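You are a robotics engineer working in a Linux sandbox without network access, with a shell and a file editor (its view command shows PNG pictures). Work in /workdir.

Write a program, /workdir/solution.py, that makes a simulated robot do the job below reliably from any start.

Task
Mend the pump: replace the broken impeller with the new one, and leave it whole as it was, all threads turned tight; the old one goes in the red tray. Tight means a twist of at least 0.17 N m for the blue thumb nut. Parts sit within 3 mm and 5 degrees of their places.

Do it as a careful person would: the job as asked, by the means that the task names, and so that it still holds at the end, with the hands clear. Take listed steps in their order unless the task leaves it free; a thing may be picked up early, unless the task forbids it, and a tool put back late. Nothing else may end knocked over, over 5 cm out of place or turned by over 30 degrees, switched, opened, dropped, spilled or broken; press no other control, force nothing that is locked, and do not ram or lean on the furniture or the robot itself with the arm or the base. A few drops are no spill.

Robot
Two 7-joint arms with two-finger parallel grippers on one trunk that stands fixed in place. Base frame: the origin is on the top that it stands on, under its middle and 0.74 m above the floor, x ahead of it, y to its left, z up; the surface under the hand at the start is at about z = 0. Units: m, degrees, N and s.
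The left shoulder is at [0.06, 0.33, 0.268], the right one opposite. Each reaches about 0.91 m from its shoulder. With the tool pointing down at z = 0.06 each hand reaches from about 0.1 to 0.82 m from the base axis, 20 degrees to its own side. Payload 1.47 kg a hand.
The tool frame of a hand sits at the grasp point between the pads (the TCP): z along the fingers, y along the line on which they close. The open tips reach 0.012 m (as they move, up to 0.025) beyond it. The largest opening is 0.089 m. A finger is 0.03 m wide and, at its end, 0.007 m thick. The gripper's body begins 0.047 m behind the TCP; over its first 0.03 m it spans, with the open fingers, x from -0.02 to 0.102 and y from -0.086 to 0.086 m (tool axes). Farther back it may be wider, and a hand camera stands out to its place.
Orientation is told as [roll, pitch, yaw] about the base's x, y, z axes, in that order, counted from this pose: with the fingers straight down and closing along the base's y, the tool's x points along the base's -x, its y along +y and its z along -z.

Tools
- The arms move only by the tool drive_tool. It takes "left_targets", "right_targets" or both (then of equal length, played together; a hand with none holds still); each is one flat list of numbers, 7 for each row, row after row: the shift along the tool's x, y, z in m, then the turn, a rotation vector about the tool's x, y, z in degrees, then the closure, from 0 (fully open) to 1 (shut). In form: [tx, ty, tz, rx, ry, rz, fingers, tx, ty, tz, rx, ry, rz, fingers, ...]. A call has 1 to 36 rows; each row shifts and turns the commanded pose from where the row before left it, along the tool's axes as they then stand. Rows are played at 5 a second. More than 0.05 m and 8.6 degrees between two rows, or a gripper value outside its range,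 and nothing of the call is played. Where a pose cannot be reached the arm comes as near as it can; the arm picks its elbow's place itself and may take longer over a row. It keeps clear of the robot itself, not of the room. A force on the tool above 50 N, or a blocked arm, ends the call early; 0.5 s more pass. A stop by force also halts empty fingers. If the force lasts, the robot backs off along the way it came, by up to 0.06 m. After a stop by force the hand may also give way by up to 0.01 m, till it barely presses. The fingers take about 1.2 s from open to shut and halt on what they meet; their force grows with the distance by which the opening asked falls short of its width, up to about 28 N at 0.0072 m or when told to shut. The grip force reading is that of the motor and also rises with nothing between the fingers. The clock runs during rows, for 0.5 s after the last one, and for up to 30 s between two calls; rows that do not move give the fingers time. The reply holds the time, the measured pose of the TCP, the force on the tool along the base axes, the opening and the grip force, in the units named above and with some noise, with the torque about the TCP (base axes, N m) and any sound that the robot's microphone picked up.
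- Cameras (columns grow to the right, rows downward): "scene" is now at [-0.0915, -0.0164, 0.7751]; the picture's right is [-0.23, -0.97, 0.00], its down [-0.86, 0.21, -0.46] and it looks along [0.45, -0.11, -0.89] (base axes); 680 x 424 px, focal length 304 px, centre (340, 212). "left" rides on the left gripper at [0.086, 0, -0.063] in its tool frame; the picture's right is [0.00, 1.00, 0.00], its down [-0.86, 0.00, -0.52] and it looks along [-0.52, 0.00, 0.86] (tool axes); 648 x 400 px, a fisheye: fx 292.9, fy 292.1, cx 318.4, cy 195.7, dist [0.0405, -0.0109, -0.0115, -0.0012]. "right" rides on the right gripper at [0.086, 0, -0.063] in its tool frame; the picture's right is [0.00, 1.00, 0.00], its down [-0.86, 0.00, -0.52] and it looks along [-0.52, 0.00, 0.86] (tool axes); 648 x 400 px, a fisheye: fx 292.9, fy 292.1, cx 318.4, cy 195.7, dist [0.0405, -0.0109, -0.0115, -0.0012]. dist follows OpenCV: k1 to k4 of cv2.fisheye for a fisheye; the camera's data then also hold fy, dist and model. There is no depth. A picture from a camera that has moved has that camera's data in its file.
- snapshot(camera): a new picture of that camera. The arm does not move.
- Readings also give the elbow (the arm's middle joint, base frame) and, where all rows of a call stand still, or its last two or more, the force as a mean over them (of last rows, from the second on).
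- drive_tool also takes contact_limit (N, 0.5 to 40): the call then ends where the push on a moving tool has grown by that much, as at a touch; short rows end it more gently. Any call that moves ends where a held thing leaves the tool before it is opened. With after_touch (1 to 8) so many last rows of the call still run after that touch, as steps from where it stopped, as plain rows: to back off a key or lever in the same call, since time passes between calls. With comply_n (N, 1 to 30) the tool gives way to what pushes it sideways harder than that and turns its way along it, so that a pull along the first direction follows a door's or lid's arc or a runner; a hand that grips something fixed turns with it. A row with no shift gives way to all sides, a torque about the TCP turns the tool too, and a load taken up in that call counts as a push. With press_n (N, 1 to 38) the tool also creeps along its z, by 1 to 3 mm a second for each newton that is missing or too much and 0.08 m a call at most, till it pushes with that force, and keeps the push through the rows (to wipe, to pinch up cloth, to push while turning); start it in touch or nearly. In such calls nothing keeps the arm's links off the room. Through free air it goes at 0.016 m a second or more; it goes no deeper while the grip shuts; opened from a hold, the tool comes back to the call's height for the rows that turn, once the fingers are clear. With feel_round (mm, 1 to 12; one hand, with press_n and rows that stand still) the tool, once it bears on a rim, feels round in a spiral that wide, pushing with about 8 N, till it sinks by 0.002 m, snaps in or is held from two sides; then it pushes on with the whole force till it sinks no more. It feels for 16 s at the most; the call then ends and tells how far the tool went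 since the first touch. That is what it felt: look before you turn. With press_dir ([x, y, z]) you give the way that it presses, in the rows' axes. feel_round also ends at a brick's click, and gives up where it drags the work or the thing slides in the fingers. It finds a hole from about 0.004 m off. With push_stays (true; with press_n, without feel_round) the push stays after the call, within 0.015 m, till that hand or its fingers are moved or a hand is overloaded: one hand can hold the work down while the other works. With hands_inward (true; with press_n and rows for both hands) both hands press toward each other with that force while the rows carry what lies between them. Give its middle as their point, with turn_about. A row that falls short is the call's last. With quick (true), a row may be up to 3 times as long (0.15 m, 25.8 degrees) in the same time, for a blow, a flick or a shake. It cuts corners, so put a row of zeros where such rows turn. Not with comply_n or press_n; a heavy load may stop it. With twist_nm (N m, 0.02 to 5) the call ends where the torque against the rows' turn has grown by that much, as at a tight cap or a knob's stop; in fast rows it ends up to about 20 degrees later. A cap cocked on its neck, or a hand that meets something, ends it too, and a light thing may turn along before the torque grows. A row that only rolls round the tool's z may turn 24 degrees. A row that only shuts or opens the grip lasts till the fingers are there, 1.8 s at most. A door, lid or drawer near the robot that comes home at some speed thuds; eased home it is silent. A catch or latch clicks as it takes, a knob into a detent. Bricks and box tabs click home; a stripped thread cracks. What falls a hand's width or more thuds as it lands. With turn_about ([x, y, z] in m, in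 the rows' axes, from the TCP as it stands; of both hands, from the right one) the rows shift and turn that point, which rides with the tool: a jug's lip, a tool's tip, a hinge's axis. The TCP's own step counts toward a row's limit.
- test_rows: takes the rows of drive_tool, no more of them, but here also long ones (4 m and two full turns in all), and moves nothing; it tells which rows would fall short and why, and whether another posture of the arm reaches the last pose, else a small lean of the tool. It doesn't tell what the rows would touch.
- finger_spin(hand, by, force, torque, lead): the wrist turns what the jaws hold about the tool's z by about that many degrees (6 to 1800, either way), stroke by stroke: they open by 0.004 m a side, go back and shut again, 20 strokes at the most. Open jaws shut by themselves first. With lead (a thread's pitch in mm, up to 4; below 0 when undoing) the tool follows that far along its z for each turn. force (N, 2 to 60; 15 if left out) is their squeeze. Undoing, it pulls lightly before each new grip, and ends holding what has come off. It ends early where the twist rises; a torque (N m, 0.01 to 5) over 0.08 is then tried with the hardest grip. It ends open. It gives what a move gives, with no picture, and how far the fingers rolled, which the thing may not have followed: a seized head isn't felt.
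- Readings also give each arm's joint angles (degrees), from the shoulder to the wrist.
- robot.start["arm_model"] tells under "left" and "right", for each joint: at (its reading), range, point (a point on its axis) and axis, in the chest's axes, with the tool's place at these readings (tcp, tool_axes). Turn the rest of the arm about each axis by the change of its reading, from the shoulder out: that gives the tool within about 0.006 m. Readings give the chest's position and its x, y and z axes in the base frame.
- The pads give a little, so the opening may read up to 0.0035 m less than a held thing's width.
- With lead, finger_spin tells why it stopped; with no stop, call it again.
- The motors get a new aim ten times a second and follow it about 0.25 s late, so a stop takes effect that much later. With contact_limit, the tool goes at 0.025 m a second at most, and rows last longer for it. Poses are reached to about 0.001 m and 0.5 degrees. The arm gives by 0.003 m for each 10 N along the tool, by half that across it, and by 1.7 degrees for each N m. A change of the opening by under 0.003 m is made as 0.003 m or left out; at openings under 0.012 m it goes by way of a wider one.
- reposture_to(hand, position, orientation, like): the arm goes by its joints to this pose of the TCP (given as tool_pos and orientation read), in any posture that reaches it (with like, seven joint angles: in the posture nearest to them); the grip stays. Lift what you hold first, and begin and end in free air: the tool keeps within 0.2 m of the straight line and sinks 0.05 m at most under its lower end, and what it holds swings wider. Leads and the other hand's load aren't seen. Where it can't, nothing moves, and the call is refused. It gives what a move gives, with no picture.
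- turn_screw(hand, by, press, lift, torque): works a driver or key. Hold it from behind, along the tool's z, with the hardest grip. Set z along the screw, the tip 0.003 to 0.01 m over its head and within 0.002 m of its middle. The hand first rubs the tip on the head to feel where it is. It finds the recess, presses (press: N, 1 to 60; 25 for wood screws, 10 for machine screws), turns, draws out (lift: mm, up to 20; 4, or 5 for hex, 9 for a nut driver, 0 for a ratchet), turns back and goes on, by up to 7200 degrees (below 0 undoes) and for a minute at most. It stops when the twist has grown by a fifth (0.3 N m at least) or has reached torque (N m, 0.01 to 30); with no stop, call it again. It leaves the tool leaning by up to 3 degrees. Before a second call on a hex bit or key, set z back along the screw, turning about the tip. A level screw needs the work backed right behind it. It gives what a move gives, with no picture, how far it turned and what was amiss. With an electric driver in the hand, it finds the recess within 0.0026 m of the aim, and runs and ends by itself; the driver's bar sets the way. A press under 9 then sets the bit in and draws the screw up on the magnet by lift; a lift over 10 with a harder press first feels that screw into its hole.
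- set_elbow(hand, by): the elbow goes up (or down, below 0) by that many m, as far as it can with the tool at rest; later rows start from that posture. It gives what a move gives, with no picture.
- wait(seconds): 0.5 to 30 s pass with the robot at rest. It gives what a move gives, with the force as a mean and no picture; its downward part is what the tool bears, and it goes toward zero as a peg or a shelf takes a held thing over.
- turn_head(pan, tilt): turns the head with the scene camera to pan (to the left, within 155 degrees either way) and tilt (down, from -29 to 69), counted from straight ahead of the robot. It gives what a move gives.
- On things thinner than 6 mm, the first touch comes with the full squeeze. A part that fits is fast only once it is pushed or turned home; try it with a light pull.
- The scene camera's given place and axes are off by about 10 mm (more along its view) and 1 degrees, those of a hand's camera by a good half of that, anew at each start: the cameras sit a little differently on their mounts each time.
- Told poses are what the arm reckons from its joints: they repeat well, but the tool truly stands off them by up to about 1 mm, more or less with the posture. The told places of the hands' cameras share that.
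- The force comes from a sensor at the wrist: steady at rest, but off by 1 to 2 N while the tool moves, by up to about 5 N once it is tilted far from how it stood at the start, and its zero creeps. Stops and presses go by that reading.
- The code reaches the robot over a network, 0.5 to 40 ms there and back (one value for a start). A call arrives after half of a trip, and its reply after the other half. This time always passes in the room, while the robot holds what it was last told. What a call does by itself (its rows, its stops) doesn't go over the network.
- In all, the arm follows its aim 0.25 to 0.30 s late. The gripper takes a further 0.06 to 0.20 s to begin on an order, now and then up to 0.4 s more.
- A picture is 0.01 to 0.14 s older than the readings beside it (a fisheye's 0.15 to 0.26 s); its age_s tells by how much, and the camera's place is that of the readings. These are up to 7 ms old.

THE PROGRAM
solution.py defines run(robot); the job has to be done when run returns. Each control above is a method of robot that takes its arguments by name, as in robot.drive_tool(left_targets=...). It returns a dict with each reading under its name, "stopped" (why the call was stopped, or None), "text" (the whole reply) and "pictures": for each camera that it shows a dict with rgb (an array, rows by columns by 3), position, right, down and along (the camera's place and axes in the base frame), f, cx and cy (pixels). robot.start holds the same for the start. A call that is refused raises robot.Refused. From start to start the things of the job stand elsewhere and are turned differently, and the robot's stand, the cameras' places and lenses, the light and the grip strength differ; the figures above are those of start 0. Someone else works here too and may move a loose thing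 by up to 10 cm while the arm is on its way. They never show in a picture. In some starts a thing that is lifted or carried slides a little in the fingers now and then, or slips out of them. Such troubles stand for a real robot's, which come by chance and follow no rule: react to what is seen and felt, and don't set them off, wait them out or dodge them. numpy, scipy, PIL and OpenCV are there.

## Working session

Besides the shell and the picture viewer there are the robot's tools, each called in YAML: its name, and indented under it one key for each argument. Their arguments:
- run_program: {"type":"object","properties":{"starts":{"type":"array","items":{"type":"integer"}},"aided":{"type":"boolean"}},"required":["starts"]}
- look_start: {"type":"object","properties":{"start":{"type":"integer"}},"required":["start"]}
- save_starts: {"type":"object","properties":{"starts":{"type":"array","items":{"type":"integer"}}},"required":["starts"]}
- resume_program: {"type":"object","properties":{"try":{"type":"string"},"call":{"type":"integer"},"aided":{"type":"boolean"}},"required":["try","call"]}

Start 0 reads:
time: 0.0
left_tool_pos: [0.3807, 0.0907, 0.3239]
left_orientation: [-0.1, 0.0, 0.1]
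left_force: [-0.1, 0.0, 0.0]
left_ft_torque: [0.01, -0.01, 0.0]
left_finger_gap: 0.0888
left_grip_force: 0.0
left_joint angles: [48.3, -15.6, -10.1, 117.1, -2.7, 78.3, -140.7]
left_elbow: [0.0472, 0.358, 0.564]
right_tool_pos: [0.3899, -0.2493, 0.3159]
right_orientation: [0.0, 0.0, 0.0]
right_force: [0.1, 0.0, -0.1]
right_ft_torque: [0.0, 0.01, 0.0]
right_finger_gap: 0.0888
right_grip_force: 0.0
right_joint angles: [74.2, -41.9, -42.8, 126.7, -27.1, 86.9, -138.9]
right_elbow: [0.049, -0.5, 0.512]
chest position: [0.0, 0.0, 0.2681]
chest axes: [[1.0, 0.0004, 0.0], [-0.0004, 1.0, 0.0], [0.0, 0.0, 1.0]]
head pan, tilt: [-13.4, 62.7]
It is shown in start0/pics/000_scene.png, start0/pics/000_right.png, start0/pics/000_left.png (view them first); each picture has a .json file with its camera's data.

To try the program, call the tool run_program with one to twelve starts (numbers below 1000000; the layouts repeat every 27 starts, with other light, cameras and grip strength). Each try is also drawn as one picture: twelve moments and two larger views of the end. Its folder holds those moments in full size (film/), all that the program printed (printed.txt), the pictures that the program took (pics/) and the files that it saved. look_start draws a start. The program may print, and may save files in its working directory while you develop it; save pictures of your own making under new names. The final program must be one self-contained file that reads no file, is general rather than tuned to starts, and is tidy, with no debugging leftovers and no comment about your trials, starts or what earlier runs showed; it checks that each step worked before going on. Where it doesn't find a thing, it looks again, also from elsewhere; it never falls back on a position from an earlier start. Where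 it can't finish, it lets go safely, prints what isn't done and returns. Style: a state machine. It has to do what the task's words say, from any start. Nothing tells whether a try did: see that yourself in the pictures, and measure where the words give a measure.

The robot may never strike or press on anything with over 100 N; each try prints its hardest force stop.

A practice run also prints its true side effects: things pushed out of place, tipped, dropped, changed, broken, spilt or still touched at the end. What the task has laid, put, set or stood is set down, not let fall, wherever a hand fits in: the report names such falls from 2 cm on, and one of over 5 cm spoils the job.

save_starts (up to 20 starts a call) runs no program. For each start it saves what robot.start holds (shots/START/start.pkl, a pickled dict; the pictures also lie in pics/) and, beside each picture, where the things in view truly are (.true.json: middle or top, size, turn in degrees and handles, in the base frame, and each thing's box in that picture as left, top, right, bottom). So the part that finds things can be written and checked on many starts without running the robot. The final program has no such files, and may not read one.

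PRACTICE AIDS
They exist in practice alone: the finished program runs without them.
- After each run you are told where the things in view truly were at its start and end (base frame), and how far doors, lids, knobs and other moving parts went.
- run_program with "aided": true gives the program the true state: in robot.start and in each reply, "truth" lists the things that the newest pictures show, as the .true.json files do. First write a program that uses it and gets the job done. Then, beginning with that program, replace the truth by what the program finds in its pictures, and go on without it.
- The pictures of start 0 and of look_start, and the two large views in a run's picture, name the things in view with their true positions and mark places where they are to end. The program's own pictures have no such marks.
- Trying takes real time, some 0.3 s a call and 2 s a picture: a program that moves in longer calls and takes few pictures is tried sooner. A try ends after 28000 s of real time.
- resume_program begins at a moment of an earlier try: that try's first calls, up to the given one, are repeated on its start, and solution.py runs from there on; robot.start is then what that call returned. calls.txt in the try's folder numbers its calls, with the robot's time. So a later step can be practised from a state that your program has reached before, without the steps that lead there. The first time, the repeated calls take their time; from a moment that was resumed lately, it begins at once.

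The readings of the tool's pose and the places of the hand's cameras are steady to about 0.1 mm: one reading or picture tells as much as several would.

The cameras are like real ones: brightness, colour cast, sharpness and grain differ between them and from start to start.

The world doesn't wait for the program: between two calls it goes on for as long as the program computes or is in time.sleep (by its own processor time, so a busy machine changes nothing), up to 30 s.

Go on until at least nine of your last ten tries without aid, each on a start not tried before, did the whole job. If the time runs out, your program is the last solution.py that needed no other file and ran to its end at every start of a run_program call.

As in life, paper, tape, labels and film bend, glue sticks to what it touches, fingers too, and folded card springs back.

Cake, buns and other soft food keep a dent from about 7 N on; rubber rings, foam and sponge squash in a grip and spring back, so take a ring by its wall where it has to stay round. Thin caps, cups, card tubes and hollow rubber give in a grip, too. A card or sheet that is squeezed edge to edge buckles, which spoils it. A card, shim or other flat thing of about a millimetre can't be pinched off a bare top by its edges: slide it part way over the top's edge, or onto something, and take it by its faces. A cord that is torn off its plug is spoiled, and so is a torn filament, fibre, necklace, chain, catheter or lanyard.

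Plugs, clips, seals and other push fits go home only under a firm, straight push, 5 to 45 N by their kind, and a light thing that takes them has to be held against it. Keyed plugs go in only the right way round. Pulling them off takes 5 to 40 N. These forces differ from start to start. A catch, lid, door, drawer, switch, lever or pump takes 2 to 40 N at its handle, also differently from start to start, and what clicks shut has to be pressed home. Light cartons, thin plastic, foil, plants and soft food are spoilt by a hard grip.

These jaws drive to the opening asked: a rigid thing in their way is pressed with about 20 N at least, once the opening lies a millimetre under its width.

```bash
cd /workdir; ls -laR . | head -50; cat start0/pics/*.json; nproc; free -g; python3 -c "import cv2, scipy, numpy, sys; print(cv2.__version__, scipy.__version__, numpy.__version__, sys.version)"
```

```text
.:
total 16
drwxr-xr-x  4 agent agent 4096 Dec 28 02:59 .
drwxr-xr-x 22 root  root  4096 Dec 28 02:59 ..
drwxr-xr-x  2 agent agent 4096 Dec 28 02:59 pics
drwxr-xr-x  3 agent agent 4096 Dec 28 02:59 start0

./pics:
total 8
drwxr-xr-x 2 agent agent 4096 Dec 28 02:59 .
drwxr-xr-x 4 agent agent 4096 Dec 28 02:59 ..

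./start0:
total 12
drwxr-xr-x 3 agent agent 4096 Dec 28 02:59 .
drwxr-xr-x 4 agent agent 4096 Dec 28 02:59 ..
drwxr-xr-x 2 agent agent 4096 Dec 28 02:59 pics

./start0/pics:
total 1052
drwxr-xr-x 2 agent agent   4096 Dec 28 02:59 .
drwxr-xr-x 3 agent agent   4096 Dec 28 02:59 ..
-rw-r--r-- 1 agent agent    270 Jan  1  1970 000_left.json
-rw-r--r-- 1 agent agent 337397 Jan  1  1970 000_left.png
-rw-r--r-- 1 agent agent    276 Jan  1  1970 000_right.json
-rw-r--r-- 1 agent agent 341350 Jan  1  1970 000_right.png
-rw-r--r-- 1 agent agent    201 Jan  1  1970 000_scene.json
-rw-r--r-- 1 agent agent 372492 Jan  1  1970 000_scene.png
{"position": [0.2958, 0.0904, 0.3875], "right": [-0.0018, 1.0, -0.0027], "down": [0.856, 0.003, 0.517], "along": [0.517, -0.0014, -0.856], "f": 292.9, "cx": 318.4, "cy": 195.7, "fy": 292.1, "dist": [0.0405, -0.0109, -0.0115, -0.0012], "model": "fisheye", "age_s": 0.189}{"position": [0.3054, -0.2485, 0.3789], "right": [-0.0003, 1.0, -0.0013], "down": [0.8558, 0.0009, 0.5173], "along": [0.5173, -0.0009, -0.8558], "f": 292.9, "cx": 318.4, "cy": 195.7, "fy": 292.1, "dist": [0.0405, -0.0109, -0.0115, -0.0012], "model": "fisheye", "age_s": 0.183}{"position": [-0.0915, -0.0164, 0.7751], "right": [-0.2322, -0.9727, 0.0], "down": [-0.8642, 0.2063, -0.4588], "along": [0.4463, -0.1065, -0.8885], "f": 304.0, "cx": 340.0, "cy": 212.0, "age_s": 0.105}2
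               total        used        free      shared  buff/cache   available
Mem:               3           0           3           0           0           3
Swap:              0           0           0
4.12.0 1.16.1 2.3.5 3.13.15 (main, Aug  5 2026, 12:25:43) [GCC 15.3.0]
```

View /workdir/start0/pics/000_scene.png

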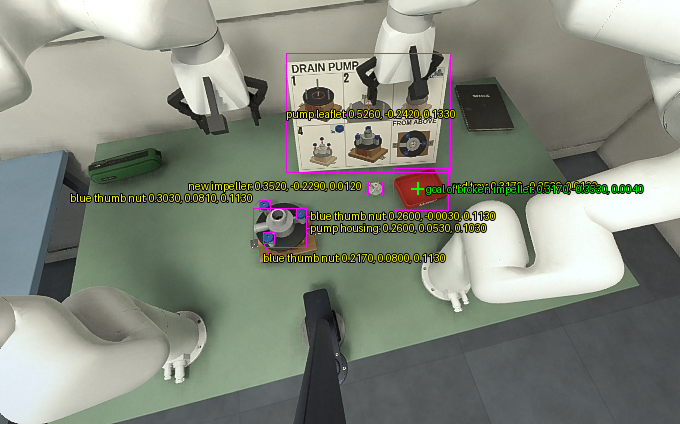

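View /workdir/start0/pics/000_right.png

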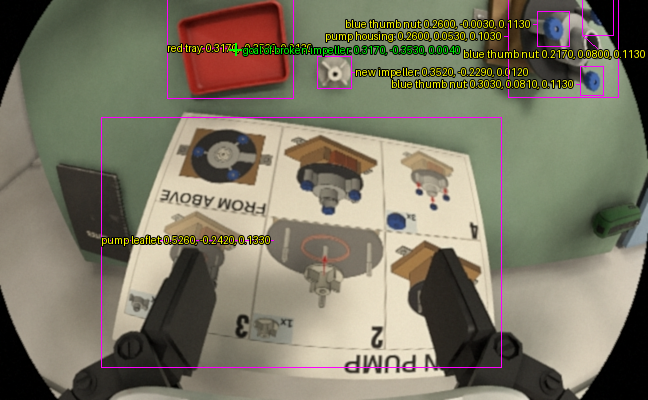

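View /workdir/start0/pics/000_left.png

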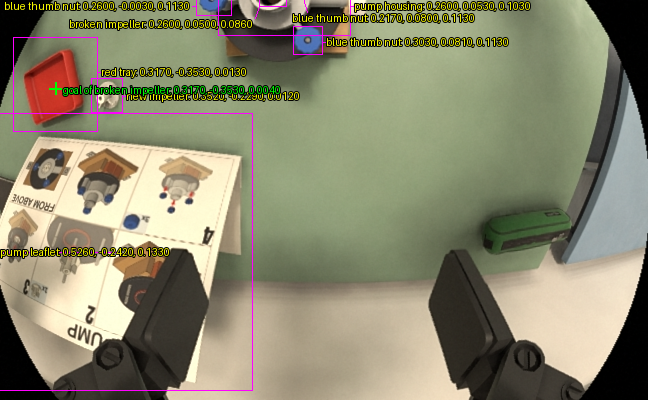

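save_starts:
  starts: [0,1,2,3,4,5,6,7,8,9,10,11,12,13,14,15,16,17,18,19]

```text
shots/0: start.pkl, pics/000_scene.true.json, pics/000_right.true.json, pics/000_left.true.json
shots/1: start.pkl, pics/000_scene.true.json, pics/000_right.true.json, pics/000_left.true.json
shots/2: start.pkl, pics/000_scene.true.json, pics/000_right.true.json, pics/000_left.true.json
shots/3: start.pkl, pics/000_scene.true.json, pics/000_right.true.json, pics/000_left.true.json
shots/4: start.pkl, pics/000_scene.true.json, pics/000_right.true.json, pics/000_left.true.json
shots/5: start.pkl, pics/000_scene.true.json, pics/000_right.true.json, pics/000_left.true.json
shots/6: start.pkl, pics/000_scene.true.json, pics/000_right.true.json, pics/000_left.true.json
shots/7: start.pkl, pics/000_scene.true.json, pics/000_right.true.json, pics/000_left.true.json
shots/8: start.pkl, pics/000_scene.true.json, pics/000_right.true.json, pics/000_left.true.json
shots/9: start.pkl, pics/000_scene.true.json, pics/000_right.true.json, pics/000_left.true.json
shots/10: start.pkl, pics/000_scene.true.json, pics/000_right.true.json, pics/000_left.true.json
shots/11: start.pkl, pics/000_scene.true.json, pics/000_right.true.json, pics/000_left.true.json
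shots/12: start.pkl, pics/000_scene.true.json, pics/000_right.true.json, pics/000_left.true.json
shots/13: start.pkl, pics/000_scene.true.json, pics/000_right.true.json, pics/000_left.true.json
shots/14: start.pkl, pics/000_scene.true.json, pics/000_right.true.json, pics/000_left.true.json
shots/15: start.pkl, pics/000_scene.true.json, pics/000_right.true.json, pics/000_left.true.json
shots/16: start.pkl, pics/000_scene.true.json, pics/000_right.true.json, pics/000_left.true.json
shots/17: start.pkl, pics/000_scene.true.json, pics/000_right.true.json, pics/000_left.true.json
shots/18: start.pkl, pics/000_scene.true.json, pics/000_right.true.json, pics/000_left.true.json
shots/19: start.pkl, pics/000_scene.true.json, pics/000_right.true.json, pics/000_left.true.json
```

save_starts:
  starts: [20,21,22,23,24,25,26,27,28,29,30,31,32,33,34,35,36,37,38,39]

```text
shots/20: start.pkl, pics/000_scene.true.json, pics/000_right.true.json, pics/000_left.true.json
shots/21: start.pkl, pics/000_scene.true.json, pics/000_right.true.json, pics/000_left.true.json
shots/22: start.pkl, pics/000_scene.true.json, pics/000_right.true.json, pics/000_left.true.json
shots/23: start.pkl, pics/000_scene.true.json, pics/000_right.true.json, pics/000_left.true.json
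shots/24: start.pkl, pics/000_scene.true.json, pics/000_right.true.json, pics/000_left.true.json
shots/25: start.pkl, pics/000_scene.true.json, pics/000_right.true.json, pics/000_left.true.json
shots/26: start.pkl, pics/000_scene.true.json, pics/000_right.true.json, pics/000_left.true.json
shots/27: start.pkl, pics/000_scene.true.json, pics/000_right.true.json, pics/000_left.true.json
shots/28: start.pkl, pics/000_scene.true.json, pics/000_right.true.json, pics/000_left.true.json
shots/29: start.pkl, pics/000_scene.true.json, pics/000_right.true.json, pics/000_left.true.json
shots/30: start.pkl, pics/000_scene.true.json, pics/000_right.true.json, pics/000_left.true.json
shots/31: start.pkl, pics/000_scene.true.json, pics/000_right.true.json, pics/000_left.true.json
shots/32: start.pkl, pics/000_scene.true.json, pics/000_right.true.json, pics/000_left.true.json
shots/33: start.pkl, pics/000_scene.true.json, pics/000_right.true.json, pics/000_left.true.json
shots/34: start.pkl, pics/000_scene.true.json, pics/000_right.true.json, pics/000_left.true.json
shots/35: start.pkl, pics/000_scene.true.json, pics/000_right.true.json, pics/000_left.true.json
shots/36: start.pkl, pics/000_scene.true.json, pics/000_right.true.json, pics/000_left.true.json
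shots/37: start.pkl, pics/000_scene.true.json, pics/000_right.true.json, pics/000_left.true.json
shots/38: start.pkl, pics/000_scene.true.json, pics/000_right.true.json, pics/000_left.true.json
shots/39: start.pkl, pics/000_scene.true.json, pics/000_right.true.json, pics/000_left.true.json
```

```bash
cd /workdir; ls shots/0 shots/0/pics; cat shots/0/pics/000_scene.true.json; echo; cat shots/0/pics/000_left.true.json; echo; python3 -c "
import pickle
d=pickle.load(open('shots/0/start.pkl','rb'))
for k,v in d.items():
    if k=='pictures':
        for c,p in v.items(): print(c,{a:(b if a!='rgb' else b.shape) for a,b in p.items()})
    else: print(k,repr(v))
"
```

```text
shots/0:
pics
start.pkl

shots/0/pics:
000_left.json
000_left.png
000_left.true.json
000_right.json
000_right.png
000_right.true.json
000_scene.json
000_scene.png
000_scene.true.json
{"time_s": 0.0, "things": [{"name": "new impeller", "centre": [0.352, -0.229, 0.012], "size": [0.042, 0.042, 0.023], "yaw": -42.0, "tilt": 0, "foot_top_z": [0.0, 0.023], "box": [368, 181, 382, 195]}, {"name": "pump housing", "centre": [0.26, 0.053, 0.103], "size": [0.127, 0.103, 0.058], "yaw": -90.0, "tilt": 0, "foot_top_z": [0.074, 0.132], "box": [253, 208, 306, 247]}, {"name": "blue thumb nut", "centre": [0.26, -0.003, 0.113], "size": [0.025, 0.025, 0.016], "yaw": -90.0, "tilt": 0, "foot_top_z": [0.105, 0.12], "box": [296, 208, 306, 219]}, {"name": "blue thumb nut", "centre": [0.303, 0.081, 0.113], "size": [0.025, 0.025, 0.016], "yaw": -90.0, "tilt": 0, "foot_top_z": [0.105, 0.12], "box": [259, 200, 270, 211]}, {"name": "blue thumb nut", "centre": [0.217, 0.08, 0.113], "size": [0.025, 0.025, 0.016], "yaw": -90.0, "tilt": 0, "foot_top_z": [0.105, 0.12], "box": [263, 232, 274, 243]}, {"name": "broken impeller", "centre": [0.26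, 0.05, 0.086], "size": [0.042, 0.042, 0.023], "yaw": -90.0, "tilt": 0, "foot_top_z": [0.074, 0.097]}, {"name": "red tray inside", "top": [0.317, -0.353, 0.004], "size": [0.12, 0.09], "yaw": -84.0}, {"name": "pump leaflet", "centre": [0.526, -0.242, 0.133], "size": [0.42, 0.193, 0.265], "yaw": -98.0, "tilt": 0, "foot_top_z": [0.0, 0.265], "box": [286, 53, 450, 172]}, {"name": "red tray", "centre": [0.317, -0.353, 0.013], "size": [0.13, 0.1, 0.025], "yaw": -84.0, "tilt": 0, "foot_top_z": [0.0, 0.025], "box": [393, 168, 448, 210]}]}
{"time_s": 0.0, "things": [{"name": "new impeller", "centre": [0.352, -0.229, 0.012], "size": [0.042, 0.042, 0.023], "yaw": -42.0, "tilt": 0, "foot_top_z": [0.0, 0.023], "box": [91, 78, 122, 112]}, {"name": "pump housing", "centre": [0.26, 0.053, 0.103], "size": [0.127, 0.103, 0.058], "yaw": -90.0, "tilt": 0, "foot_top_z": [0.074, 0.132], "box": [218, -43, 350, 35]}, {"name": "blue thumb nut", "centre": [0.26, -0.003, 0.113], "size": [0.025, 0.025, 0.016], "yaw": -90.0, "tilt": 0, "foot_top_z": [0.105, 0.12], "box": [196, -17, 231, 15]}, {"name": "blue thumb nut", "centre": [0.303, 0.081, 0.113], "size": [0.025, 0.025, 0.016], "yaw": -90.0, "tilt": 0, "foot_top_z": [0.105, 0.12], "box": [293, 26, 322, 54]}, {"name": "blue thumb nut", "centre": [0.217, 0.08, 0.113], "size": [0.025, 0.025, 0.016], "yaw": -90.0, "tilt": 0, "foot_top_z": [0.105, 0.12], "box": [292, -68, 323, -40]}, {"name": "broken impeller", "centre": [0.26, 0.05, 0.086], "size": [0.042, 0.042, 0.023], "yaw": -90.0, "tilt": 0, "foot_top_z": [0.074, 0.097], "box": [259, -19, 286, 6]}, {"name": "red tray inside", "top": [0.317, -0.353, 0.004], "size": [0.12, 0.09], "yaw": -84.0}, {"name": "pump leaflet", "centre": [0.526, -0.242, 0.133], "size": [0.42, 0.193, 0.265], "yaw": -98.0, "tilt":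 0, "foot_top_z": [0.0, 0.265], "box": [-14, 113, 252, 390]}, {"name": "red tray", "centre": [0.317, -0.353, 0.013], "size": [0.13, 0.1, 0.025], "yaw": -84.0, "tilt": 0, "foot_top_z": [0.0, 0.025], "box": [13, 37, 97, 131]}]}
stopped None
text 'time: 0.0\nleft_tool_pos: [0.3807, 0.0907, 0.3239]\nleft_orientation: [-0.1, 0.0, 0.1]\nleft_force: [-0.1, 0.0, 0.0]\nleft_ft_torque: [0.01, -0.01, 0.0]\nleft_finger_gap: 0.0888\nleft_grip_force: 0.0\nleft_joint angles: [48.3, -15.6, -10.1, 117.1, -2.7, 78.3, -140.7]\nleft_elbow: [0.0472, 0.358, 0.564]\nright_tool_pos: [0.3899, -0.2493, 0.3159]\nright_orientation: [0.0, 0.0, 0.0]\nright_force: [0.1, 0.0, -0.1]\nright_ft_torque: [0.0, 0.01, 0.0]\nright_finger_gap: 0.0888\nright_grip_force: 0.0\nright_joint angles: [74.2, -41.9, -42.8, 126.7, -27.1, 86.9, -138.9]\nright_elbow: [0.049, -0.5, 0.512]\nchest position: [0.0, 0.0, 0.2681]\nchest axes: [[1.0, 0.0004, 0.0], [-0.0004, 1.0, 0.0], [0.0, 0.0, 1.0]]\nhead pan, tilt: [-13.4, 62.7]'
time 0.0
left_tool_pos [0.3807, 0.0907, 0.3239]
left_orientation [-0.1, 0.0, 0.1]
left_force [-0.1, 0.0, 0.0]
left_ft_torque [0.01, -0.01, 0.0]
left_finger_gap 0.0888
left_grip_force 0.0
left_joint angles [48.3, -15.6, -10.1, 117.1, -2.7, 78.3, -140.7]
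left_elbow [0.0472, 0.358, 0.564]
right_tool_pos [0.3899, -0.2493, 0.3159]
right_orientation [0.0, 0.0, 0.0]
right_force [0.1, 0.0, -0.1]
right_ft_torque [0.0, 0.01, 0.0]
right_finger_gap 0.0888
right_grip_force 0.0
right_joint angles [74.2, -41.9, -42.8, 126.7, -27.1, 86.9, -138.9]
right_elbow [0.049, -0.5, 0.512]
chest position [0.0, 0.0, 0.2681]
chest axes [[1.0, 0.0004, 0.0], [-0.0004, 1.0, 0.0], [0.0, 0.0, 1.0]]
head pan, tilt [-13.4, 62.7]
scene {'position': array([-0.0915, -0.0164,  0.7751]), 'right': array([-0.2322, -0.9727,  0.    ]), 'down': array([-0.8642,  0.2063, -0.4588]), 'along': array([ 0.4463, -0.1065, -0.8885]), 'f': 304.0, 'cx': 340.0, 'cy': 212.0, 'age_s': 0.105, 'rgb': (424, 680, 3)}
right {'position': array([ 0.3054, -0.2485,  0.3789]), 'right': array([-3.0e-04,  1.0e+00, -1.3e-03]), 'down': array([0.8558, 0.0009, 0.5173]), 'along': array([ 0.5173, -0.0009, -0.8558]), 'f': 292.9, 'cx': 318.4, 'cy': 195.7, 'fy': 292.1, 'dist': array([ 0.0405, -0.0109, -0.0115, -0.0012]), 'model': 'fisheye', 'age_s': 0.183, 'rgb': (400, 648, 3)}
left {'position': array([0.2958, 0.0904, 0.3875]), 'right': array([-0.0018,  1.    , -0.0027]), 'down': array([0.856, 0.003, 0.517]), 'along': array([ 0.517 , -0.0014, -0.856 ]), 'f': 292.9, 'cx': 318.4, 'cy': 195.7, 'fy': 292.1, 'dist': array([ 0.0405, -0.0109, -0.0115, -0.0012]), 'model': 'fisheye', 'age_s': 0.189, 'rgb': (400, 648, 3)}
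arm_model {'left': {'at': [48.34, -15.64, -10.08, 117.07, -2.69, 78.26, -140.73], 'range': [[-175.0, 175.0], [-116.0, 118.0], [-175.0, 175.0], [-3.0, 181.0], [-175.0, 175.0], [-95.0, 178.0], [-175.0, 175.0]], 'point': [[0.06, 0.33, 0.0], [0.06, 0.33, 0.0], [0.0075, 0.389, 0.2822], [0.0474, 0.3579, 0.2961], [0.3219, 0.139, 0.3028], [0.3219, 0.139, 0.3028], [0.3809, 0.0908, 0.2059]], 'axis': [[0.0, 0.0, -1.0], [0.7471, 0.6647, 0.0], [0.1792, -0.2014, -0.963], [0.6235, 0.7804, -0.0472], [-0.7592, 0.6188, 0.2019], [0.6316, 0.7753, -0.0012], [-0.0004, 0.0018, 1.0]], 'slides': [False, False, False, False, False, False, False], 'tcp': [0.381, 0.0906, 0.0561], 'tool_axes': [[-1.0, -0.0018, -0.0004], [-0.0017, 1.0, -0.0019], [0.0004, -0.0018, -1.0]]}, 'right': {'at': [74.21, -41.86, -42.84, 126.73, -27.06, 86.93, -138.86], 'range': [[-175.0, 175.0], [-116.0, 118.0], [-175.0, 175.0], [-3.0, 181.0], [-175.0, 175.0], [-95.0, 178.0], [-175.0, 175.0]], 'point': [[0.06, -0.33, 0.0], [0.06, -0.33, 0.0], [0.0068, -0.5181, 0.2183], [0.049, -0.5003, 0.2439], [0.3325, -0.2994, 0.2947], [0.3325, -0.2994, 0.2947], [0.3898, -0.2494, 0.1977]], 'axis': [[0.0, 0.0, 1.0], [-0.9623, 0.2721, 0.0], [-0.1816, -0.6421, 0.7448], [-0.5678, 0.6868, 0.4537], [0.7521, 0.6569, -0.0532], [-0.6579, 0.7531, -0.0007], [0.0007, -0.0003, -1.0]], 'slides': [False, False, False, False, False, False, False], 'tcp': [0.3899, -0.2494, 0.0479], 'tool_axes': [[-1.0, 0.0, -0.0007], [0.0, 1.0, -0.0003], [0.0007, -0.0003, -1.0]]}}
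```

```bash
cd /workdir; mkdir -p tmp; python3 -c "
import cv2, numpy as np
for k in range(3):
    ims=[cv2.imread(f'shots/{i}/pics/000_scene.png') for i in range(k*9,k*9+9)]
    for i,im in enumerate(ims): cv2.putText(im,str(k*9+i),(5,25),0,0.9,(0,0,255),2)
    g=np.vstack([np.hstack(ims[r*3:r*3+3]) for r in range(3)])
    cv2.imwrite(f'tmp/g{k}.png',g)
"
```

```text
(no output)
```

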